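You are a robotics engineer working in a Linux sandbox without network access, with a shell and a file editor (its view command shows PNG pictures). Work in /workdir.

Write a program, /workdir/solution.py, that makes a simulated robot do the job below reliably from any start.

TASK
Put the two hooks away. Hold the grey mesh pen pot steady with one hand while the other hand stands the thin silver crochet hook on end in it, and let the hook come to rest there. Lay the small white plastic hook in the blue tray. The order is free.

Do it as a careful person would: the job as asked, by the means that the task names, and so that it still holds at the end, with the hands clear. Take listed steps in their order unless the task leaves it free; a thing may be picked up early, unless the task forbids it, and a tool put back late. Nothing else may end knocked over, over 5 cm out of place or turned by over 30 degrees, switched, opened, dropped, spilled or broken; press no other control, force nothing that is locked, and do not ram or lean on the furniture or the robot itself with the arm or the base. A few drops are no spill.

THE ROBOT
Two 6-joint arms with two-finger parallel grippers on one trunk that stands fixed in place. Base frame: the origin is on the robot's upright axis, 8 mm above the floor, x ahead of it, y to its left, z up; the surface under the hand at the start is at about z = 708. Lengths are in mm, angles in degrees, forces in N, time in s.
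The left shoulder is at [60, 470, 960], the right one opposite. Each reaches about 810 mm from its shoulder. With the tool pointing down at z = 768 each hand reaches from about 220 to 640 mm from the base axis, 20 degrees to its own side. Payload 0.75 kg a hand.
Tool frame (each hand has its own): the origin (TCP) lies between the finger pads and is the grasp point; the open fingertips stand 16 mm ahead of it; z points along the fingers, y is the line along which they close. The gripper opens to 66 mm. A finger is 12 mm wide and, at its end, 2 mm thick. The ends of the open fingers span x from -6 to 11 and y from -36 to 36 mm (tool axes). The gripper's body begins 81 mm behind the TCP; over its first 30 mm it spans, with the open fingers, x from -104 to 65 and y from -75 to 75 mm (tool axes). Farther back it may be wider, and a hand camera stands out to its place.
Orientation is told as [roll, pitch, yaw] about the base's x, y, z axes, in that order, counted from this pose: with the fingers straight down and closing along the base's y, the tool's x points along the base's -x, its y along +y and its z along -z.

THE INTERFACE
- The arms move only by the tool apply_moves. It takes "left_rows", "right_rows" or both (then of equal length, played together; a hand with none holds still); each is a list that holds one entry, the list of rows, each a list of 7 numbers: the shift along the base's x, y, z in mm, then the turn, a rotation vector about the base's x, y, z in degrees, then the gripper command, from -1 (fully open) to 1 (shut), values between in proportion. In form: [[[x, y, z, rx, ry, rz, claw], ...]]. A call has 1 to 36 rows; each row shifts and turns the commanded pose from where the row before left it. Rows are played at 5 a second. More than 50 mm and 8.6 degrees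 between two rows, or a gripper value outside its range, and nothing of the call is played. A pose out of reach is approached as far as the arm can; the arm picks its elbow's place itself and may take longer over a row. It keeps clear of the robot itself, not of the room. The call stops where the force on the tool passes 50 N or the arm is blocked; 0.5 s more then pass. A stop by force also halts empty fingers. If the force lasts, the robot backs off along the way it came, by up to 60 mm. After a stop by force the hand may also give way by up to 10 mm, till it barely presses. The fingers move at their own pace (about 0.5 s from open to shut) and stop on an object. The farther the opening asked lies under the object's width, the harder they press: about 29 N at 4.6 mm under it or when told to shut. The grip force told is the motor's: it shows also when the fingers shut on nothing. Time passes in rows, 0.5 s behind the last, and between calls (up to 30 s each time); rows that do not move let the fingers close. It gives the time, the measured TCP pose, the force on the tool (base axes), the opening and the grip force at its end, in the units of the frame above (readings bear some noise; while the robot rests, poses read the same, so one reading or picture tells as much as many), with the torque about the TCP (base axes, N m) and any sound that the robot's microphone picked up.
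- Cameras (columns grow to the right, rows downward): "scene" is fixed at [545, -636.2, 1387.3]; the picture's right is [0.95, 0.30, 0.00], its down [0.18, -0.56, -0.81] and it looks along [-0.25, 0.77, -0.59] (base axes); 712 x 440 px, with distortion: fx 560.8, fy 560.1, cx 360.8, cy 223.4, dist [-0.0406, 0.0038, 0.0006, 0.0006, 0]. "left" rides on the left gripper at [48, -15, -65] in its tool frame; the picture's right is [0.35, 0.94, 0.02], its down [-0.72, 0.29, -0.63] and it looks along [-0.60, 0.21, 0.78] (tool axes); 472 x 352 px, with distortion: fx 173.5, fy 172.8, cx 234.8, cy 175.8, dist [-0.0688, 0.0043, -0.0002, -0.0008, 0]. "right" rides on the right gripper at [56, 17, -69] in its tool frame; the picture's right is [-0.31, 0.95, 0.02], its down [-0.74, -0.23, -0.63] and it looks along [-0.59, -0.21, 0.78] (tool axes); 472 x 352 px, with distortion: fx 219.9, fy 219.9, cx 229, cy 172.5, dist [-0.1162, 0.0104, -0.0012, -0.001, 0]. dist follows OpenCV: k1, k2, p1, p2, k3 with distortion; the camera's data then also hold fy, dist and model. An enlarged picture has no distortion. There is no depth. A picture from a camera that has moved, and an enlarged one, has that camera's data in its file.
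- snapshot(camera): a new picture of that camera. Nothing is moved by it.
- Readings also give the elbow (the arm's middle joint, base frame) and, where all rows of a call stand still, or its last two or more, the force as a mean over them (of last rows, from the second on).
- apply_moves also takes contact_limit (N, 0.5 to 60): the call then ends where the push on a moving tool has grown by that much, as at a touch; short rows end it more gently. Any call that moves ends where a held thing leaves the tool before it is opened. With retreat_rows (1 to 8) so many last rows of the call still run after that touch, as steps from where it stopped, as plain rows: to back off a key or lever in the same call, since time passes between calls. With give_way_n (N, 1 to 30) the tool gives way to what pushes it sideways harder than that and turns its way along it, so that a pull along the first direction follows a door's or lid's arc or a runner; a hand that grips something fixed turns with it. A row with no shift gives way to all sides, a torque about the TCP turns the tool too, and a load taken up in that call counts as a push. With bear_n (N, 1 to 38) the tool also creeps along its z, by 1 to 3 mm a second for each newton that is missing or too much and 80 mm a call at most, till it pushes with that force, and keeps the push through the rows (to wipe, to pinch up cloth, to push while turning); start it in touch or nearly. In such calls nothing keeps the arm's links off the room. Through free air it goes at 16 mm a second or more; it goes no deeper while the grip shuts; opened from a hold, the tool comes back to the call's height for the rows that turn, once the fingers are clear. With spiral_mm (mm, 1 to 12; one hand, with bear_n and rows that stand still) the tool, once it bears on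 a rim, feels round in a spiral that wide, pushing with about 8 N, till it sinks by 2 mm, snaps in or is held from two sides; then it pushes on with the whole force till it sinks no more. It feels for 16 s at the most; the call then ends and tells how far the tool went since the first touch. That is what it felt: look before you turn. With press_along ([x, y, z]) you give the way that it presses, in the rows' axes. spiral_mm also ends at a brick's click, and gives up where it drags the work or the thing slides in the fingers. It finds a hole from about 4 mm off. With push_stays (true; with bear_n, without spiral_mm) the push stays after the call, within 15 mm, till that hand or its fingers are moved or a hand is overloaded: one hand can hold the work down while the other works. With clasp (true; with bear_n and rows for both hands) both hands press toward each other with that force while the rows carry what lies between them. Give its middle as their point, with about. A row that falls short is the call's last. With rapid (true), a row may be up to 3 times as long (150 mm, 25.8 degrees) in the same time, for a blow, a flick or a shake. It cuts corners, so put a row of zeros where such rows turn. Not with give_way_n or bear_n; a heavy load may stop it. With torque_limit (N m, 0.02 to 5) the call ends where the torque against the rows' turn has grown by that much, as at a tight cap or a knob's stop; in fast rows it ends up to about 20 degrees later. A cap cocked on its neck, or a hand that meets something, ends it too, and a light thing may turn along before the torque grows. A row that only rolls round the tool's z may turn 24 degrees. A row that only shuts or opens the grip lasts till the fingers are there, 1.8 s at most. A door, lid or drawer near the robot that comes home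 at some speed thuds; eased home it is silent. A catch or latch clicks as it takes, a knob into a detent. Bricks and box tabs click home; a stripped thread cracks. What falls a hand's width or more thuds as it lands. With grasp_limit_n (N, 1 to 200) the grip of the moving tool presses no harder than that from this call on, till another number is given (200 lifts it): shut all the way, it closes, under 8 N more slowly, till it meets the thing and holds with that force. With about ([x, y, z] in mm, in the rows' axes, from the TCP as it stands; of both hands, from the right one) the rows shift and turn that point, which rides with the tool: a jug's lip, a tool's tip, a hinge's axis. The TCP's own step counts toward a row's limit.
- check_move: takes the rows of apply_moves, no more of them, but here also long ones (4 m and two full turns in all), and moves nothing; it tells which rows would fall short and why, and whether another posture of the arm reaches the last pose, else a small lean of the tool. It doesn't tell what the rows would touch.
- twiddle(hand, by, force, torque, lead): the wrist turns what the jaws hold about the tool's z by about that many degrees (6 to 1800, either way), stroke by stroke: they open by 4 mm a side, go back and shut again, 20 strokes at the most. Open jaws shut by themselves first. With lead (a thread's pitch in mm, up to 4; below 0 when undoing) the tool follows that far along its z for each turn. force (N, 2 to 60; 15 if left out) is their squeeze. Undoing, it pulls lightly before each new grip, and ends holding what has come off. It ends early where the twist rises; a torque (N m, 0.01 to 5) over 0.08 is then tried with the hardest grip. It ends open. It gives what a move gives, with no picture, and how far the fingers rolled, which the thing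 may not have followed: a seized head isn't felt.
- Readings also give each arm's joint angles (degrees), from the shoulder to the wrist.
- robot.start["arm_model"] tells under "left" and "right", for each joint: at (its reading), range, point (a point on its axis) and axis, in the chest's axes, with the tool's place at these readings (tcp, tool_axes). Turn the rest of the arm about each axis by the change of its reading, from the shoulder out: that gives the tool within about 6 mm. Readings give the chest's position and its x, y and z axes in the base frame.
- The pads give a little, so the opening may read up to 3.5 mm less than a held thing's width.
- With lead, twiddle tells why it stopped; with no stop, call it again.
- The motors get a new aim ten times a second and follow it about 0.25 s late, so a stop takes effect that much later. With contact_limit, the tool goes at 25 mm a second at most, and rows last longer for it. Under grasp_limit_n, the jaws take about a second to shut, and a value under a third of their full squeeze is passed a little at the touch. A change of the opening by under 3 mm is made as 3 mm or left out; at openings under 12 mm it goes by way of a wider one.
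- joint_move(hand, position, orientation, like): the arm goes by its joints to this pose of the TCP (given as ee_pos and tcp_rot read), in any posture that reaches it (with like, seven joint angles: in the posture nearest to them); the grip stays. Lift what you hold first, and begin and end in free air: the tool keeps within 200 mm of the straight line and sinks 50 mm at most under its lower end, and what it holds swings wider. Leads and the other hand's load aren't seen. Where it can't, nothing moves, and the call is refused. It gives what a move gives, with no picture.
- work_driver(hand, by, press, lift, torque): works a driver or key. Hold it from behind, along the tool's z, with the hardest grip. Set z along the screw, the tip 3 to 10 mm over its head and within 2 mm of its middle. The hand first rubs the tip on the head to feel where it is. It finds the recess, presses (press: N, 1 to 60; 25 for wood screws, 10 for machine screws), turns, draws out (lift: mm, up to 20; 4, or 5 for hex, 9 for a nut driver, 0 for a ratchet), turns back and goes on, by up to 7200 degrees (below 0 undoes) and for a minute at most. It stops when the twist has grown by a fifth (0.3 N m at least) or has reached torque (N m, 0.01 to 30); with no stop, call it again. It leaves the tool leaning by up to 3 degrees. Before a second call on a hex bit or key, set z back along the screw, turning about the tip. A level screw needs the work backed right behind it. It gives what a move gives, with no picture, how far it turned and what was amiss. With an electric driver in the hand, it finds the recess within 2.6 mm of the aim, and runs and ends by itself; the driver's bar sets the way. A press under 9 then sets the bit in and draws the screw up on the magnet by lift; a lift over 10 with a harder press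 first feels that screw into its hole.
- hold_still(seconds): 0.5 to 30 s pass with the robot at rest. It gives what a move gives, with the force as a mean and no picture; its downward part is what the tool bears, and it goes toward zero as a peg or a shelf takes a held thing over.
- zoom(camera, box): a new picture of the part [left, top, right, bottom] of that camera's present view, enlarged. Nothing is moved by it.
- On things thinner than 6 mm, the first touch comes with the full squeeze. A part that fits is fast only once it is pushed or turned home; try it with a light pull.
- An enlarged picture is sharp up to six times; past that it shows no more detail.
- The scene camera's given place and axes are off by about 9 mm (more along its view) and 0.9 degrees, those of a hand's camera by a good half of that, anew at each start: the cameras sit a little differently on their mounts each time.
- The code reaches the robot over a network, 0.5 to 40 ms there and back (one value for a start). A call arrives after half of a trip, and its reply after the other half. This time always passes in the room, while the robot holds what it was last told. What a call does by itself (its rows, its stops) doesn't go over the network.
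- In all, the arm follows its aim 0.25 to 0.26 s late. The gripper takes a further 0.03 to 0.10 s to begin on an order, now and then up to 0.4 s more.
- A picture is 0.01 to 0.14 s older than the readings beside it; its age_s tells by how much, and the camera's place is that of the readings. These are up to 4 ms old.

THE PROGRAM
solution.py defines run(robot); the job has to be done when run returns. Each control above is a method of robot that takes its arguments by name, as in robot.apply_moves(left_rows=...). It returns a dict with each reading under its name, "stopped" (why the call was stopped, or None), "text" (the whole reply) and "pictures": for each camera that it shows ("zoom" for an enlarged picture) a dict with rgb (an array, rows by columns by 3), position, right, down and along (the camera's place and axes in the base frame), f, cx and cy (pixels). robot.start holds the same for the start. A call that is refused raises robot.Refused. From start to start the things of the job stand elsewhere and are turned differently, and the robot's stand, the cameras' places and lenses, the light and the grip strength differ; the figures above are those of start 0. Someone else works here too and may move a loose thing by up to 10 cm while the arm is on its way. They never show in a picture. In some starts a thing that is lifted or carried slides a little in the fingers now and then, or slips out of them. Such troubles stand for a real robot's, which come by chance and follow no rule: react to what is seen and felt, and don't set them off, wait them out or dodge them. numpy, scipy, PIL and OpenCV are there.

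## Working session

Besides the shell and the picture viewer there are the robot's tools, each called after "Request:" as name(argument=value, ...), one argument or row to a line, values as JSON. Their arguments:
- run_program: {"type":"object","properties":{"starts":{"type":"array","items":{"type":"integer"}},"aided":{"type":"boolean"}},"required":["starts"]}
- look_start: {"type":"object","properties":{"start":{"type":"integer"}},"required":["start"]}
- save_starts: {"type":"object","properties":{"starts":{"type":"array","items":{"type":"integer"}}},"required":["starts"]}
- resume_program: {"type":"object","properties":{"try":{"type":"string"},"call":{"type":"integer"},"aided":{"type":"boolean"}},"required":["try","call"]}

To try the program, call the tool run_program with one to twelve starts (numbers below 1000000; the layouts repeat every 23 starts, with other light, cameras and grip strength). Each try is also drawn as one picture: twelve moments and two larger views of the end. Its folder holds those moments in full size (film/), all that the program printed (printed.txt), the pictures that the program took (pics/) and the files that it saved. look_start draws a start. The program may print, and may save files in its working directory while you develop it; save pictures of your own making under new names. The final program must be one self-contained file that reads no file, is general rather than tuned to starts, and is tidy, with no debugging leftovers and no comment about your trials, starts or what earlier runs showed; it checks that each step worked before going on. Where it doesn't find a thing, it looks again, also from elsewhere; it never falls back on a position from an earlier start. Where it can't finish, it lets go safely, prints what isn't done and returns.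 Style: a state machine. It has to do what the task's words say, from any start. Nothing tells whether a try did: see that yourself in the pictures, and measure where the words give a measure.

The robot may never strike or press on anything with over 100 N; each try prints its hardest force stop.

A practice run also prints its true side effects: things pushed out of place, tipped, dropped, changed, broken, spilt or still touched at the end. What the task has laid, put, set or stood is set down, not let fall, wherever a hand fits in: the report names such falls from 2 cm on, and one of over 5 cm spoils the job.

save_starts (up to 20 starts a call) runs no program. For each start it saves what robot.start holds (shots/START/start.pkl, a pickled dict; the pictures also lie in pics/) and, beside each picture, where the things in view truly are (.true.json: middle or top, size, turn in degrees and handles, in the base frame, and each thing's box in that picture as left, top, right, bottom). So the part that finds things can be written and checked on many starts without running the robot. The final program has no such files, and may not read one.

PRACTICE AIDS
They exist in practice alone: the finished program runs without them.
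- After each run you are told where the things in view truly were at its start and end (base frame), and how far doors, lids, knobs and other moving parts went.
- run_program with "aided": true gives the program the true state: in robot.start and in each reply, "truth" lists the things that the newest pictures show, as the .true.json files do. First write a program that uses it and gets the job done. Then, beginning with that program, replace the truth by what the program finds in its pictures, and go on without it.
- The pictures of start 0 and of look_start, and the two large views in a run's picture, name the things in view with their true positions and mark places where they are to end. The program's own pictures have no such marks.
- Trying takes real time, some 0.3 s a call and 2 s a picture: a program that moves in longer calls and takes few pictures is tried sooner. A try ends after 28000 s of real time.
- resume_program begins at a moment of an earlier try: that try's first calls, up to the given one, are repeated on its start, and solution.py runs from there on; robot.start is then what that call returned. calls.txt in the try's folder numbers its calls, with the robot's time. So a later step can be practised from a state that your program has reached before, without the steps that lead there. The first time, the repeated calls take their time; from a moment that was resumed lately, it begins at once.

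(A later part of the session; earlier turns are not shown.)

Request:
run_program(
  starts=[1011,1012,1013,1014,1015,1016,1017,1018,1019,1020],
)

```text
start 1011: the program ran to its end; ended at 393 s after 243 calls; force stops 0; side effects: none; picture: runs/031_start1011/film.png
truly, at the start (base frame, mm): pen pot middle [626.0, 269.0, 866.0], turned 75.0 degrees; crochet hook middle [403.0, 573.0, 817.0], turned -2.0 degrees; pot top [626.0, 269.0, 818.0], turned 75.0 degrees; white printed hook middle [355.0, 481.0, 830.0], turned -153.0 degrees; blue parts tray top [541.0, 416.0, 817.0], turned -79.0 degrees; blue parts tray middle [541.0, 416.0, 828.0], turned 11.0 degrees; kitchen scale tare button middle [634.0, 505.0, 835.0], slid to -0.0 (shut 0.0, open 2.0); press plug middle [694.0, 373.0, 859.0], turned 7.0 degrees; plate cleaner bottle trigger middle [643.0, 778.0, 1006.0], turned to -0.0 degrees (shut 0.0, open 20.0); plate cleaner bottle middle [631.0, 748.0, 934.0], turned -112.0 degrees
truly, at the end (base frame, mm): pen pot middle [631.0, 268.0, 866.0], turned 71.0 degrees; crochet hook middle [642.0, 282.0, 874.0], turned -19.0 degrees; pot top [631.0, 268.0, 818.0], turned 71.0 degrees; white printed hook middle [541.0, 412.0, 834.0], turned -154.0 degrees; blue parts tray top [542.0, 415.0, 817.0], turned -79.0 degrees; blue parts tray middle [542.0, 415.0, 828.0], turned 11.0 degrees
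truly, parts that move: kitchen scale tare button slides from 0 (shut) to 2 (open) mm: -0 at the start, -0 to -0 on the way, -0 at the end; plate cleaner bottle trigger turns from 0 (shut) to 20 (open) degrees: -0 at the start, -0 to -0 on the way, -0 at the end; brass insert slides from 0 (shut) to 6 (open) mm: 0 at the start, 0 to 0 on the way, 0 at the end; press handle slides from 0 (shut) to 47 (open) mm: -0 at the start, -0 to -0 on the way, -0 at the end; dryer heat dial turns from 0 (shut) to 90 (open) degrees: 0 at the start, 0 to 0 on the way, 0 at the end; press heater switch turns from -12 (shut) to 12 (open) degrees: -12 at the start, -12 to -12 on the way, -12 at the end; dryer lid turns from 0 (shut) to 100 (open) degrees: -0 at the start, -0 to -0 on the way, -0 at the end; dryer start key slides from 0 (shut) to 2 (open) mm: -0 at the start, -0 to -0 on the way, -0 at the end

start 1012: the program ran to its end; ended at 433 s after 274 calls; force stops 0; side effects: none; picture: runs/031_start1012/film.png
truly, at the start (base frame, mm): pen pot middle [298.0, -66.0, 758.0], turned -126.0 degrees; crochet hook middle [622.0, 141.0, 710.0], turned -93.0 degrees; pot top [298.0, -66.0, 712.0], turned -126.0 degrees; white printed hook middle [523.0, 180.0, 723.0], turned 51.0 degrees; blue parts tray top [450.0, 9.0, 710.0], turned 156.0 degrees; blue parts tray middle [450.0, 9.0, 720.0], turned -114.0 degrees; press handle middle [461.0, -350.0, 842.0], slid to -0.0 (shut 0.0, open 42.0); press heater switch middle [462.0, -252.0, 739.0], turned to -12.0 degrees (shut -12.0, open 12.0)
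truly, at the end (base frame, mm): pen pot middle [293.0, -58.0, 758.0], turned -119.0 degrees; crochet hook middle [281.0, -36.0, 771.0], turned -11.0 degrees; pot top [293.0, -58.0, 712.0], turned -119.0 degrees; white printed hook middle [451.0, 6.0, 727.0], turned 57.0 degrees; blue parts tray top [448.0, 5.0, 710.0], turned 156.0 degrees; dryer start key middle [319.0, -423.0, 747.0], slid to -0.0 (shut 0.0, open 1.0); dryer heat dial middle [239.0, -516.0, 757.0], turned to 0.0 degrees (shut 0.0, open 90.0); blue mounting block middle [346.0, -375.0, 717.0], turned -41.0 degrees; press handle middle [461.0, -350.0, 842.0], slid to -0.0 (shut 0.0, open 42.0); spool dryer middle [335.0, -528.0, 743.0], turned -41.0 degrees; dryer lid middle [358.0, -542.0, 783.0], turned to -0.0 degrees (shut 0.0, open 100.0); grey filament spool middle [361.0, -545.0, 736.0], turned -121.0 degrees; press heater switch middle [462.0, -252.0, 739.0], turned to -12.0 degrees (shut -12.0, open 12.0); insert press middle [466.0, -330.0, 809.0], turned -41.0 degrees; light strip switch middle [209.0, -639.0, 760.0], turned to 12.0 degrees (shut -12.0, open 12.0); purple mounting block middle [485.0, -471.0, 717.0], turned -41.0 degrees
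truly, parts that move: press handle slides from 0 (shut) to 42 (open) mm: -0 at the start, -0 to -0 on the way, -0 at the end; press heater switch turns from -12 (shut) to 12 (open) degrees: -12 at the start, -12 to -12 on the way, -12 at the end; dryer start key slides from 0 (shut) to 1 (open) mm: -0 at the start, -0 to -0 on the way, -0 at the end; dryer heat dial turns from 0 (shut) to 90 (open) degrees: 0 at the start, 0 to 0 on the way, 0 at the end; dryer lid turns from 0 (shut) to 100 (open) degrees: -0 at the start, -0 to -0 on the way, -0 at the end; light strip switch turns from -12 (shut) to 12 (open) degrees: 12 at the start, 12 to 12 on the way, 12 at the end; heat key slides from 0 (shut) to 1 (open) mm: -0 at the start, -0 to -0 on the way, -0 at the end; brass insert slides from 0 (shut) to 5 (open) mm: 0 at the start, 0 to 0 on the way, 0 at the end
Setback in CALIBRATE: the pictures of the tray do not agree.
Setback in PICK_WHITE_HOOK: the white hook is no longer under the hand.
Setback in STAND_CROCHET_HOOK: the left arm stopped in row 10 (left hand): the held thing left the tool; the commanded pose is now the measured one.

start 1013: the program ran to its end; ended at 369 s after 199 calls; force stops 0; side effects: none; picture: runs/031_start1013/film.png
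truly, at the start (base frame, mm): pen pot middle [465.0, -125.0, 857.0], turned -134.0 degrees; crochet hook middle [370.0, 457.0, 806.0], turned -132.0 degrees; pot top [465.0, -125.0, 807.0], turned -134.0 degrees; white printed hook middle [319.0, 211.0, 819.0], turned 62.0 degrees; blue parts tray top [442.0, 162.0, 806.0], turned -93.0 degrees; blue parts tray middle [442.0, 162.0, 817.0], turned -3.0 degrees; kitchen scale tare button middle [579.0, 232.0, 823.0], slid to -0.0 (shut 0.0, open 2.0); press heater switch middle [625.0, -82.0, 838.0], turned to -12.0 degrees (shut -12.0, open 12.0); plate cleaner bottle middle [587.0, 540.0, 922.0], turned -135.0 degrees; press cord middle [654.0, 17.0, 824.0]; press plug middle [641.0, 125.0, 847.0], turned 2.0 degrees; plate cleaner bottle trigger middle [610.0, 563.0, 993.0], turned to -0.0 degrees (shut 0.0, open 20.0); kitchen scale middle [654.0, 310.0, 812.0], turned -77.0 degrees; press handle middle [699.0, -164.0, 954.0], slid to -0.0 (shut 0.0, open 47.0); insert press middle [688.0, -143.0, 916.0], turned 2.0 degrees; blue mounting block middle [624.0, -272.0, 813.0], turned 2.0 degrees
truly, at the end (base frame, mm): pen pot middle [462.0, -126.0, 857.0], turned -131.0 degrees; crochet hook middle [481.0, -105.0, 873.0], turned -59.0 degrees; pot top [462.0, -126.0, 807.0], turned -131.0 degrees; white printed hook middle [443.0, 160.0, 823.0], turned 63.0 degrees; blue parts tray top [442.0, 162.0, 806.0], turned -93.0 degrees; blue parts tray middle [442.0, 162.0, 817.0], turned -3.0 degrees; kitchen scale tare button middle [579.0, 232.0, 823.0], slid to -0.0 (shut 0.0, open 2.0); press plug middle [641.0, 125.0, 847.0], turned 2.0 degrees; kitchen scale middle [654.0, 310.0, 812.0], turned -77.0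 degrees; plate cleaner bottle middle [587.0, 540.0, 922.0], turned -135.0 degrees; plate cleaner bottle trigger middle [610.0, 563.0, 993.0], turned to -0.0 degrees (shut 0.0, open 20.0); dryer plug middle [736.0, 129.0, 847.0], turned 2.0 degrees; press cord middle [654.0, 17.0, 824.0]; lid middle [716.0, 483.0, 844.0], turned -48.0 degrees; bed glue pot middle [716.0, 483.0, 824.0], turned -48.0 degrees
truly, parts that move: kitchen scale tare button slides from 0 (shut) to 2 (open) mm: -0 at the start, -0 to -0 on the way, -0 at the end; press heater switch turns from -12 (shut) to 12 (open) degrees: -12 at the start, -12 to -12 on the way, -12 at the end; plate cleaner bottle trigger turns from 0 (shut) to 20 (open) degrees: -0 at the start, -0 to -0 on the way, -0 at the end; press handle slides from 0 (shut) to 47 (open) mm: -0 at the start, -0 to -0 on the way, -0 at the end; dryer start key slides from 0 (shut) to 2 (open) mm: -0 at the start, -0 to -0 on the way, -0 at the end; dryer heat dial turns from 0 (shut) to 90 (open) degrees: 0 at the start, 0 to 0 on the way, 0 at the end; dryer lid turns from 0 (shut) to 100 (open) degrees: -0 at the start, -0 to -0 on the way, -0 at the end

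start 1014: the program ran to its end; ended at 288 s after 176 calls; force stops 0; side effects: none; picture: runs/031_start1014/film.png
truly, at the start (base frame, mm): pen pot middle [411.0, -107.0, 869.0], turned 72.0 degrees; crochet hook middle [437.0, 359.0, 819.0], turned 151.0 degrees; pot top [411.0, -107.0, 820.0], turned 72.0 degrees; white printed hook middle [332.0, 411.0, 832.0], turned -7.0 degrees; blue parts tray top [406.0, 129.0, 819.0], turned -91.0 degrees; blue parts tray middle [406.0, 129.0, 830.0], turned -1.0 degrees; kitchen scale tare button middle [560.0, 259.0, 836.0], slid to -0.0 (shut 0.0, open 2.0); plate cleaner bottle trigger middle [604.0, 543.0, 1009.0], turned to -0.0 degrees (shut 0.0, open 20.0); plate cleaner bottle middle [574.0, 556.0, 936.0], turned 156.0 degrees; press heater switch middle [617.0, -64.0, 852.0], turned to -12.0 degrees (shut -12.0, open 12.0); kitchen scale middle [636.0, 338.0, 826.0], turned -77.0 degrees; press plug middle [624.0, 146.0, 861.0], turned 5.0 degrees; press cord middle [642.0, 37.0, 837.0]; blue mounting block middle [569.0, -265.0, 827.0], turned 37.0 degrees; press handle middle [696.0, -143.0, 969.0], slid to -0.0 (shut 0.0, open 48.0); lid middle [670.0, 511.0, 859.0], turned -45.0 degrees
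truly, at the end (base frame, mm): pen pot middle [412.0, -107.0, 869.0], turned 70.0 degrees; crochet hook middle [403.0, -103.0, 876.0], turned 126.0 degrees; pot top [412.0, -107.0, 820.0], turned 70.0 degrees; white printed hook middle [407.0, 128.0, 836.0], turned -8.0 degrees; blue parts tray top [406.0, 129.0, 819.0], turned -91.0 degrees; blue parts tray middle [406.0, 129.0, 830.0], turned -1.0 degrees; kitchen scale tare button middle [560.0, 259.0, 836.0], slid to -0.0 (shut 0.0, open 2.0)
truly, parts that move: kitchen scale tare button slides from 0 (shut) to 2 (open) mm: -0 at the start, -0 to -0 on the way, -0 at the end; plate cleaner bottle trigger turns from 0 (shut) to 20 (open) degrees: -0 at the start, -0 to -0 on the way, -0 at the end; press heater switch turns from -12 (shut) to 12 (open) degrees: -12 at the start, -12 to -12 on the way, -12 at the end; press handle slides from 0 (shut) to 48 (open) mm: -0 at the start, -0 to -0 on the way, -0 at the end; dryer lid turns from 0 (shut) to 100 (open) degrees: -0 at the start, -0 to -0 on the way, -0 at the end; dryer heat dial turns from 0 (shut) to 90 (open) degrees: 0 at the start, 0 to 0 on the way, 0 at the end; brass insert slides from 0 (shut) to 6 (open) mm: 0 at the start, 0 to 0 on the way, 0 at the end

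start 1015: the program ran to its end; ended at 305 s after 193 calls; force stops 0; side effects: none; picture: runs/031_start1015/film.png
truly, at the start (base frame, mm): pen pot middle [369.0, -120.0, 873.0], turned 8.0 degrees; crochet hook middle [350.0, 376.0, 821.0], turned -61.0 degrees; white printed hook middle [337.0, 157.0, 835.0], turned 132.0 degrees; blue parts tray top [476.0, 144.0, 822.0], turned -165.0 degrees; kitchen scale tare button middle [542.0, 268.0, 838.0], slid to -0.0 (shut 0.0, open 2.0); plate cleaner bottle trigger middle [588.0, 563.0, 1011.0], turned to -0.0 degrees (shut 0.0, open 20.0); plate cleaner bottle middle [556.0, 556.0, 938.0], turned -168.0 degrees; kitchen scale middle [629.0, 334.0, 828.0], turned -86.0 degrees; lid middle [640.0, 502.0, 861.0], turned -73.0 degrees; blue parts tray middle [475.0, 144.0, 833.0], turned -75.0 degrees; bed glue pot middle [640.0, 502.0, 841.0], turned -73.0 degrees; press plug middle [595.0, 133.0, 863.0], turned 4.0 degrees; press heater switch middle [586.0, -77.0, 854.0], turned to -12.0 degrees (shut -12.0, open 12.0); dryer plug middle [691.0, 140.0, 863.0], turned 4.0 degrees; purple printed gear middle [721.0, 485.0, 827.0], turned 4.0 degrees; press handle middle [664.0, -157.0, 970.0], slid to -0.0 (shut 0.0, open 48.0)
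truly, at the end (base frame, mm): pen pot middle [370.0, -122.0, 873.0], turned 8.0 degrees; crochet hook middle [347.0, -119.0, 887.0], turned 78.0 degrees; pot top [370.0, -122.0, 822.0], turned 8.0 degrees; white printed hook middle [474.0, 144.0, 840.0], turned 133.0 degrees; blue parts tray top [476.0, 144.0, 822.0], turned -165.0 degrees; blue parts tray middle [475.0, 144.0, 833.0], turned -75.0 degrees; kitchen scale tare button middle [542.0, 268.0, 838.0], slid to -0.0 (shut 0.0, open 2.0); plate cleaner bottle middle [556.0, 556.0, 938.0], turned -168.0 degrees; blue mounting block middle [591.0, -270.0, 829.0], turned 4.0 degrees
truly, parts that move: kitchen scale tare button slides from 0 (shut) to 2 (open) mm: -0 at the start, -0 to -0 on the way, -0 at the end; plate cleaner bottle trigger turns from 0 (shut) to 20 (open) degrees: -0 at the start, -0 to -0 on the way, -0 at the end; press heater switch turns from -12 (shut) to 12 (open) degrees: -12 at the start, -12 to -12 on the way, -12 at the end; press handle slides from 0 (shut) to 48 (open) mm: -0 at the start, -0 to -0 on the way, -0 at the end; dryer heat dial turns from 0 (shut) to 90 (open) degrees: 0 at the start, 0 to 0 on the way, 0 at the end; brass insert slides from 0 (shut) to 6 (open) mm: 0 at the start, 0 to 0 on the way, 0 at the end; dryer lid turns from 0 (shut) to 100 (open) degrees: -0 at the start, -0 to -0 on the way, -0 at the end
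Setback in PICK_WHITE_HOOK: the white hook is no longer under the hand.

start 1016: the program ran to its end; ended at 321 s after 184 calls; force stops 0; side effects: none; picture: runs/031_start1016/film.png
truly, at the start (base frame, mm): pen pot middle [411.0, 42.0, 771.0], turned -34.0 degrees; crochet hook middle [399.0, 481.0, 729.0], turned 38.0 degrees; pot top [411.0, 42.0, 730.0], turned -34.0 degrees; white printed hook middle [296.0, 427.0, 740.0], turned 151.0 degrees; blue parts tray top [444.0, 221.0, 729.0], turned -85.0 degrees; press handle middle [613.0, -41.0, 862.0], slid to -0.0 (shut 0.0, open 42.0); press heater switch middle [549.0, 34.0, 759.0], turned to -12.0 degrees (shut -12.0, open 12.0); plate cleaner bottle trigger middle [580.0, 508.0, 897.0], turned to -0.0 degrees (shut 0.0, open 20.0); plate cleaner bottle middle [553.0, 520.0, 833.0], turned 156.0 degrees; blue parts tray middle [444.0, 221.0, 739.0], turned 5.0 degrees; blue mounting block middle [542.0, -136.0, 736.0], turned 0.0 degrees; insert press middle [603.0, -22.0, 828.0], turned 0.0 degrees; press cord middle [577.0, 122.0, 745.0]; press plug middle [569.0, 219.0, 766.0], turned 0.0 degrees; kitchen scale tare button middle [518.0, 330.0, 745.0], slid to -0.0 (shut 0.0, open 2.0); dryer plug middle [654.0, 220.0, 766.0], turned 0.0 degrees
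truly, at the end (base frame, mm): pen pot middle [409.0, 43.0, 771.0], turned -32.0 degrees; crochet hook middle [431.0, 53.0, 785.0], turned 152.0 degrees; pot top [409.0, 43.0, 730.0], turned -32.0 degrees; white printed hook middle [443.0, 219.0, 744.0], turned 152.0 degrees; blue parts tray top [444.0, 221.0, 729.0], turned -85.0 degrees; blue parts tray middle [444.0, 221.0, 739.0], turned 5.0 degrees; kitchen scale tare button middle [518.0, 330.0, 745.0], slid to -0.0 (shut 0.0, open 2.0); plate cleaner bottle middle [553.0, 520.0, 833.0], turned 156.0 degrees; plate cleaner bottle trigger middle [580.0, 508.0, 897.0], turned to -0.0 degrees (shut 0.0, open 20.0); press plug middle [569.0, 219.0, 766.0], turned 0.0 degrees
truly, parts that move: press handle slides from 0 (shut) to 42 (open) mm: -0 at the start, -0 to -0 on the way, -0 at the end; press heater switch turns from -12 (shut) to 12 (open) degrees: -12 at the start, -12 to -12 on the way, -12 at the end; plate cleaner bottle trigger turns from 0 (shut) to 20 (open) degrees: -0 at the start, -0 to -0 on the way, -0 at the end; kitchen scale tare button slides from 0 (shut) to 2 (open) mm: -0 at the start, -0 to -0 on the way, -0 at the end; dryer lid turns from 0 (shut) to 100 (open) degrees: -0 at the start, -0 to -0 on the way, -0 at the end; dryer start key slides from 0 (shut) to 1 (open) mm: -0 at the start, -0 to -0 on the way, -0 at the end; brass insert slides from 0 (shut) to 5 (open) mm: 0 at the start, 0 to 0 on the way, 0 at the end; dryer heat dial turns from 0 (shut) to 90 (open) degrees: 0 at the start, 0 to 0 on the way, 0 at the end

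start 1017: the program ran to its end; ended at 299 s after 176 calls; force stops 0; side effects: none; picture: runs/031_start1017/film.png
truly, at the start (base frame, mm): pen pot middle [361.0, -43.0, 833.0], turned 125.0 degrees; crochet hook middle [353.0, 443.0, 789.0], turned -8.0 degrees; pot top [361.0, -43.0, 790.0], turned 125.0 degrees; white printed hook middle [345.0, 318.0, 801.0], turned -120.0 degrees; blue parts tray top [456.0, 209.0, 789.0], turned -69.0 degrees; plate cleaner bottle trigger middle [559.0, 509.0, 971.0], turned to -0.0 degrees (shut 0.0, open 20.0); plate cleaner bottle middle [536.0, 489.0, 901.0], turned -139.0 degrees; blue parts tray middle [456.0, 209.0, 800.0], turned 21.0 degrees; kitchen scale tare button middle [545.0, 281.0, 806.0], slid to -0.0 (shut 0.0, open 2.0); press heater switch middle [589.0, -50.0, 821.0], turned to -12.0 degrees (shut -12.0, open 12.0); press plug middle [597.0, 151.0, 829.0], turned 4.0 degrees; teal glue applicator middle [585.0, 580.0, 822.0], turned -44.0 degrees; press cord middle [613.0, 47.0, 807.0]; lid middle [645.0, 500.0, 823.0], turned -92.0 degrees; kitchen scale middle [629.0, 343.0, 795.0], turned -86.0 degrees; bed glue pot middle [645.0, 500.0, 806.0], turned -92.0 degrees
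truly, at the end (base frame, mm): pen pot middle [361.0, -45.0, 833.0], turned 126.0 degrees; crochet hook middle [341.0, -58.0, 846.0], turned 79.0 degrees; pot top [361.0, -45.0, 790.0], turned 126.0 degrees; white printed hook middle [456.0, 205.0, 804.0], turned -120.0 degrees; blue parts tray top [456.0, 209.0, 789.0], turned -69.0 degrees; blue parts tray middle [456.0, 209.0, 800.0], turned 21.0 degrees; plate cleaner bottle middle [536.0, 489.0, 901.0], turned -139.0 degrees; kitchen scale tare button middle [545.0, 281.0, 806.0], slid to -0.0 (shut 0.0, open 2.0); plate cleaner bottle trigger middle [559.0, 509.0, 971.0], turned to -0.0 degrees (shut 0.0, open 20.0)
truly, parts that move: plate cleaner bottle trigger turns from 0 (shut) to 20 (open) degrees: -0 at the start, -0 to -0 on the way, -0 at the end; kitchen scale tare button slides from 0 (shut) to 2 (open) mm: -0 at the start, -0 to -0 on the way, -0 at the end; press heater switch turns from -12 (shut) to 12 (open) degrees: -12 at the start, -12 to -12 on the way, -12 at the end; press handle slides from 0 (shut) to 46 (open) mm: -0 at the start, -0 to -0 on the way, -0 at the end; dryer heat dial turns from 0 (shut) to 90 (open) degrees: 0 at the start, 0 to 0 on the way, 0 at the end

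start 1018: the program ran to its end; ended at 289 s after 175 calls; force stops 0; side effects: none; picture: runs/031_start1018/film.png
truly, at the start (base frame, mm): pen pot middle [426.0, -48.0, 873.0], turned -71.0 degrees; crochet hook middle [330.0, 404.0, 824.0], turned -88.0 degrees; pot top [426.0, -48.0, 826.0], turned -71.0 degrees; white printed hook middle [312.0, 327.0, 838.0], turned 65.0 degrees; blue parts tray top [332.0, 168.0, 825.0], turned 33.0 degrees; press heater switch middle [544.0, -77.0, 858.0], turned to -12.0 degrees (shut -12.0, open 12.0); blue parts tray middle [332.0, 168.0, 837.0], turned 123.0 degrees; plate cleaner bottle middle [488.0, 495.0, 942.0], turned -127.0 degrees; press cord middle [577.0, 22.0, 843.0]; plate cleaner bottle trigger middle [508.0, 522.0, 1015.0], turned to -0.0 degrees (shut 0.0, open 20.0); press plug middle [568.0, 132.0, 867.0], turned 0.0 degrees; press handle middle [617.0, -162.0, 974.0], slid to -0.0 (shut 0.0, open 48.0); kitchen scale tare button middle [518.0, 217.0, 842.0], slid to -0.0 (shut 0.0, open 2.0); insert press middle [606.0, -141.0, 937.0], turned 0.0 degrees; kitchen scale middle [580.0, 307.0, 831.0], turned -68.0 degrees; blue mounting block middle [477.0, -296.0, 832.0], turned -22.0 degrees
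truly, at the end (base frame, mm): pen pot middle [421.0, -48.0, 873.0], turned -64.0 degrees; crochet hook middle [429.0, -31.0, 885.0], turned -154.0 degrees; pot top [421.0, -48.0, 826.0], turned -64.0 degrees; white printed hook middle [334.0, 166.0, 842.0], turned 66.0 degrees; blue parts tray top [332.0, 168.0, 825.0], turned 33.0 degrees; blue parts tray middle [332.0, 168.0, 837.0], turned 123.0 degrees; blue mounting block middle [477.0, -296.0, 832.0], turned -22.0 degrees; plate cleaner bottle middle [488.0, 495.0, 942.0], turned -127.0 degrees; plate cleaner bottle trigger middle [508.0, 522.0, 1015.0], turned to -0.0 degrees (shut 0.0, open 20.0); dryer start key middle [550.0, -331.0, 867.0], slid to -0.0 (shut 0.0, open 2.0); kitchen scale tare button middle [518.0, 217.0, 842.0], slid to -0.0 (shut 0.0, open 2.0); kitchen scale middle [580.0, 307.0, 831.0], turned -68.0 degrees
truly, parts that move: press heater switch turns from -12 (shut) to 12 (open) degrees: -12 at the start, -12 to -12 on the way, -12 at the end; plate cleaner bottle trigger turns from 0 (shut) to 20 (open) degrees: -0 at the start, -0 to -0 on the way, -0 at the end; press handle slides from 0 (shut) to 48 (open) mm: -0 at the start, -0 to -0 on the way, -0 at the end; kitchen scale tare button slides from 0 (shut) to 2 (open) mm: -0 at the start, -0 to -0 on the way, -0 at the end; dryer heat dial turns from 0 (shut) to 90 (open) degrees: 0 at the start, 0 to 0 on the way, 0 at the end; dryer lid turns from 0 (shut) to 100 (open) degrees: -0 at the start, -0 to -0 on the way, -0 at the end; brass insert slides from 0 (shut) to 6 (open) mm: 0 at the start, 0 to 0 on the way, 0 at the end; dryer start key slides from 0 (shut) to 2 (open) mm: -0 at the start, -0 to -0 on the way, -0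 at the end

start 1019: the program ran to its end; ended at 336 s after 200 calls; force stops 0; side effects: none; picture: runs/031_start1019/film.png
truly, at the start (base frame, mm): pen pot middle [459.0, -111.0, 870.0], turned -10.0 degrees; crochet hook middle [494.0, 269.0, 824.0], turned -2.0 degrees; pot top [459.0, -111.0, 825.0], turned -10.0 degrees; white printed hook middle [403.0, 166.0, 836.0], turned -56.0 degrees; blue parts tray top [486.0, 67.0, 824.0], turned 19.0 degrees; blue parts tray middle [486.0, 67.0, 836.0], turned 109.0 degrees; kitchen scale tare button middle [642.0, 177.0, 842.0], slid to -0.0 (shut 0.0, open 2.0); press heater switch middle [622.0, -171.0, 857.0], turned to -12.0 degrees (shut -12.0, open 12.0); press plug middle [670.0, 33.0, 866.0], turned -7.0 degrees
truly, at the end (base frame, mm): pen pot middle [457.0, -113.0, 870.0], turned -4.0 degrees; crochet hook middle [452.0, -111.0, 877.0], turned -75.0 degrees; pot top [457.0, -113.0, 825.0], turned -4.0 degrees; white printed hook middle [487.0, 66.0, 840.0], turned -56.0 degrees; blue parts tray top [486.0, 67.0, 824.0], turned 19.0 degrees; blue parts tray middle [486.0, 67.0, 836.0], turned 109.0 degrees
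truly, parts that move: kitchen scale tare button slides from 0 (shut) to 2 (open) mm: -0 at the start, -0 to -0 on the way, -0 at the end; press heater switch turns from -12 (shut) to 12 (open) degrees: -12 at the start, -12 to -12 on the way, -12 at the end; press handle slides from 0 (shut) to 48 (open) mm: -0 at the start, -0 to -0 on the way, -0 at the end; dryer start key slides from 0 (shut) to 2 (open) mm: -0 at the start, -0 to -0 on the way, -0 at the end; dryer lid turns from 0 (shut) to 100 (open) degrees: -0 at the start, -0 to -0 on the way, -0 at the end; dryer heat dial turns from 0 (shut) to 90 (open) degrees: 0 at the start, 0 to 0 on the way, 0 at the end; brass insert slides from 0 (shut) to 6 (open) mm: 0 at the start, 0 to 0 on the way, 0 at the end; plate cleaner bottle trigger turns from 0 (shut) to 20 (open) degrees: -0 at the start, -0 to -0 on the way, -0 at the end
Setback in PICK_CROCHET_HOOK: the crochet hook is not in the fingers.

start 1020: the program ran to its end; ended at 275 s after 169 calls; force stops 0; side effects: none; picture: runs/031_start1020/film.png
truly, at the start (base frame, mm): pen pot middle [381.0, -21.0, 748.0], turned -178.0 degrees; crochet hook middle [284.0, 408.0, 707.0], turned 137.0 degrees; pot top [381.0, -21.0, 708.0], turned -178.0 degrees; white printed hook middle [350.0, 293.0, 718.0], turned 174.0 degrees; blue parts tray top [379.0, 173.0, 708.0], turned 17.0 degrees; plate cleaner bottle trigger middle [508.0, 523.0, 872.0], turned to -0.0 degrees (shut 0.0, open 20.0); blue parts tray middle [379.0, 173.0, 718.0], turned 107.0 degrees; press heater switch middle [492.0, -16.0, 736.0], turned to -12.0 degrees (shut -12.0, open 12.0); press handle middle [554.0, -91.0, 837.0], slid to -0.0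 (shut 0.0, open 41.0); plate cleaner bottle middle [480.0, 519.0, 809.0], turned -173.0 degrees; press cord middle [521.0, 69.0, 723.0]; press plug middle [515.0, 164.0, 744.0], turned -1.0 degrees; kitchen scale tare button middle [478.0, 285.0, 723.0], slid to -0.0 (shut 0.0, open 2.0); insert press middle [545.0, -72.0, 804.0], turned -1.0 degrees; kitchen scale middle [558.0, 335.0, 713.0], turned -91.0 degrees; lid middle [582.0, 471.0, 742.0], turned -91.0 degrees
truly, at the end (base frame, mm): pen pot middle [384.0, -19.0, 748.0], turned 179.0 degrees; crochet hook middle [392.0, 1.0, 760.0], turned -51.0 degrees; pot top [384.0, -19.0, 708.0], turned 179.0 degrees; white printed hook middle [380.0, 172.0, 722.0], turned 159.0 degrees; blue parts tray top [379.0, 173.0, 708.0], turned 17.0 degrees; blue parts tray middle [379.0, 173.0, 718.0], turned 107.0 degrees; kitchen scale tare button middle [478.0, 285.0, 723.0], slid to -0.0 (shut 0.0, open 2.0); plate cleaner bottle trigger middle [508.0, 523.0, 872.0], turned to -0.0 degrees (shut 0.0, open 20.0); plate cleaner bottle middle [480.0, 519.0, 809.0], turned -173.0 degrees; blue mounting block middle [484.0, -183.0, 714.0], turned -1.0 degrees; press plug middle [515.0, 164.0, 744.0], turned -1.0 degrees; spool dryer middle [573.0, -304.0, 740.0], turned -1.0 degrees; light strip switch middle [549.0, -467.0, 757.0], turned to 12.0 degrees (shut -12.0, open 12.0); kitchen scale middle [558.0, 335.0, 713.0], turned -91.0 degrees
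truly, parts that move: plate cleaner bottle trigger turns from 0 (shut) to 20 (open) degrees: -0 at the start, -0 to -0 on the way, -0 at the end; press heater switch turns from -12 (shut) to 12 (open) degrees: -12 at the start, -12 to -12 on the way, -12 at the end; press handle slides from 0 (shut) to 41 (open) mm: -0 at the start, -0 to -0 on the way, -0 at the end; kitchen scale tare button slides from 0 (shut) to 2 (open) mm: -0 at the start, -0 to -0 on the way, -0 at the end; dryer lid turns from 0 (shut) to 100 (open) degrees: -0 at the start, -0 to -0 on the way, -0 at the end; dryer start key slides from 0 (shut) to 1 (open) mm: -0 at the start, -0 to -0 on the way, -0 at the end; brass insert slides from 0 (shut) to 5 (open) mm: 0 at the start, 0 to 0 on the way, 0 at the end; light strip switch turns from -12 (shut) to 12 (open) degrees: 12 at the start, 12 to 12 on the way, 12 at the end
```

```bash
cd /workdir/dev && cat ends.py && python3 ends.py 031; ls -la tmp/a.png; for s in 1012 1015 1019; do echo == $s; cat ../runs/031_start$s/printed.txt; done
```

```text
from util import *
ims=[];labs=[]
for d in sorted(glob.glob(f'/workdir/runs/{sys.argv[1]}_*')):
    fs=sorted(glob.glob(d+'/pics/*.png')); ims.append(cv2.resize(cv2.imread(fs[-1]),(472,352))); labs.append(d.split('start')[1])
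    sc=[f for f in fs[-4:] if cv2.imread(f).shape[1]>600]; ims.append(cv2.resize(cv2.imread(fs[-2]),(472,352))); labs.append('')
mont(ims,'/workdir/tmp/a.png',6,0.5,labs)
== 1012
Setback in CALIBRATE: the pictures of the tray do not agree.
Setback in PICK_WHITE_HOOK: the white hook is no longer under the hand.
Setback in STAND_CROCHET_HOOK: the left arm stopped in row 10 (left hand): the held thing left the tool; the commanded pose is now the measured one.
== 1015
Setback in PICK_WHITE_HOOK: the white hook is no longer under the hand.
== 1019
Setback in PICK_CROCHET_HOOK: the crochet hook is not in the fingers.
ls: cannot access 'tmp/a.png': No such file or directory
```

View /workdir/tmp/a.png

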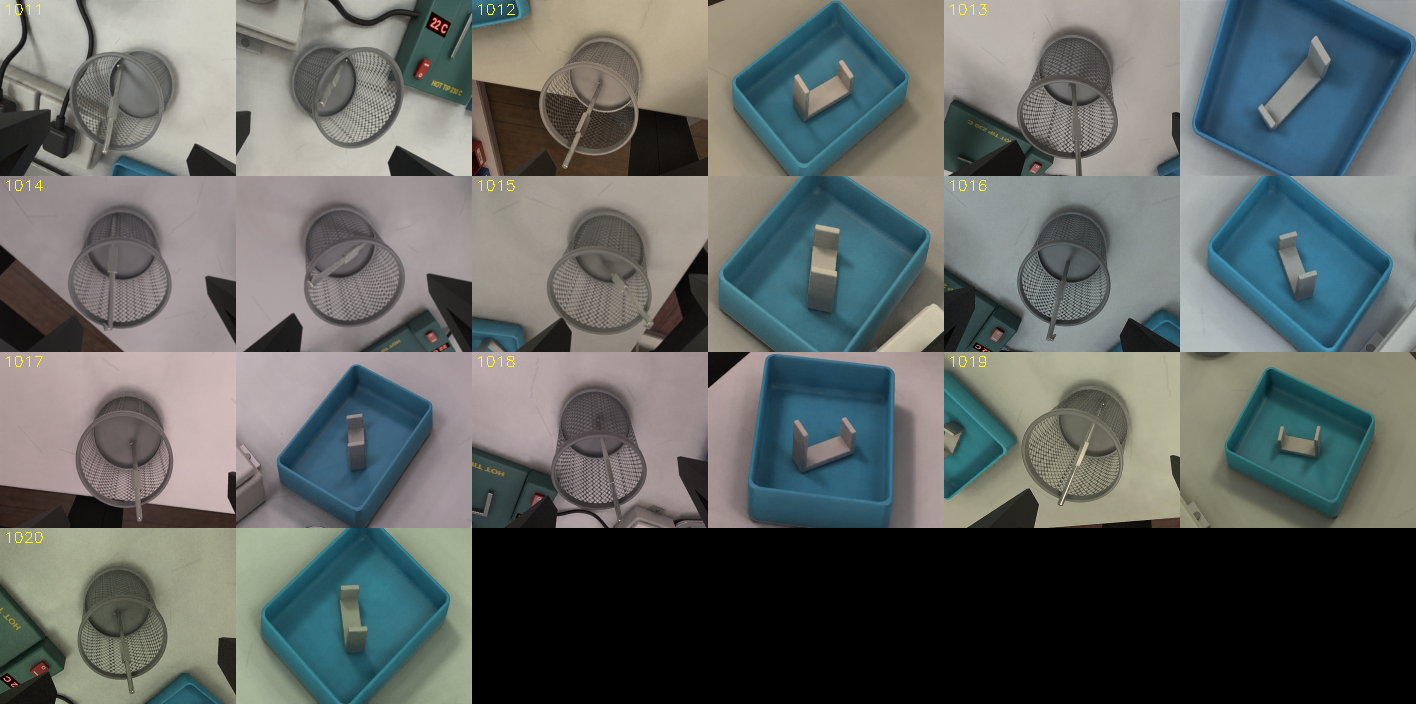

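View /workdir/runs/031_start1012/film.png

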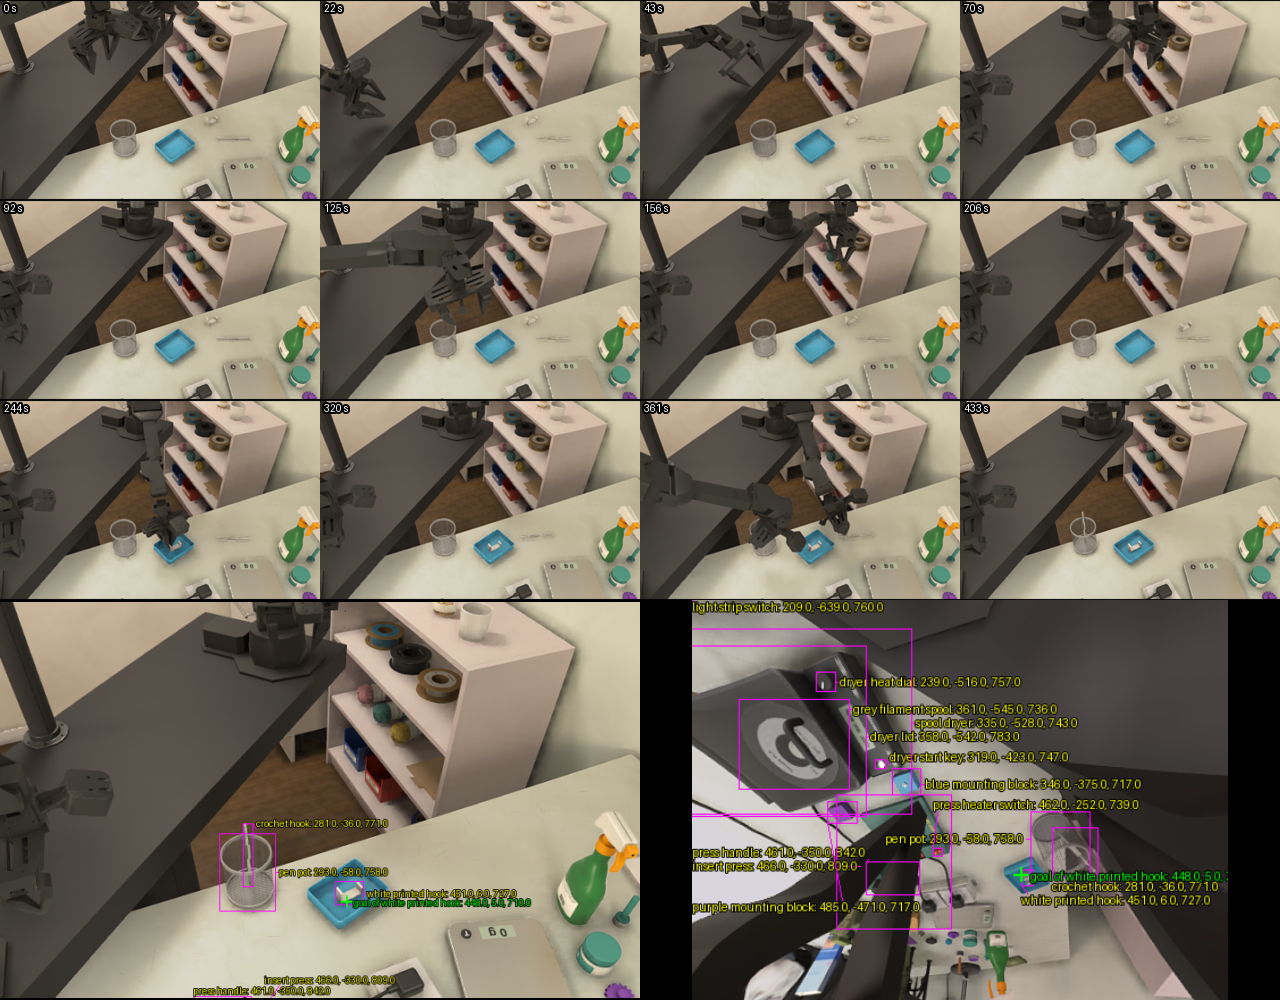

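```bash
ls -la /workdir/tmp/a.png; cd /workdir/runs/031_start1012; ls; ls pics | wc -l; head -5 calls.txt
```

```text
-rw-r--r-- 1 agent agent 1234953 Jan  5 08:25 /workdir/tmp/a.png
calls.txt
film
film.png
pics
printed.txt
solution.py
202
1 4.0 s apply_moves
2 7.7 s apply_moves
3 7.7 s snapshot
4 7.8 s zoom
5 12.7 s apply_moves
```

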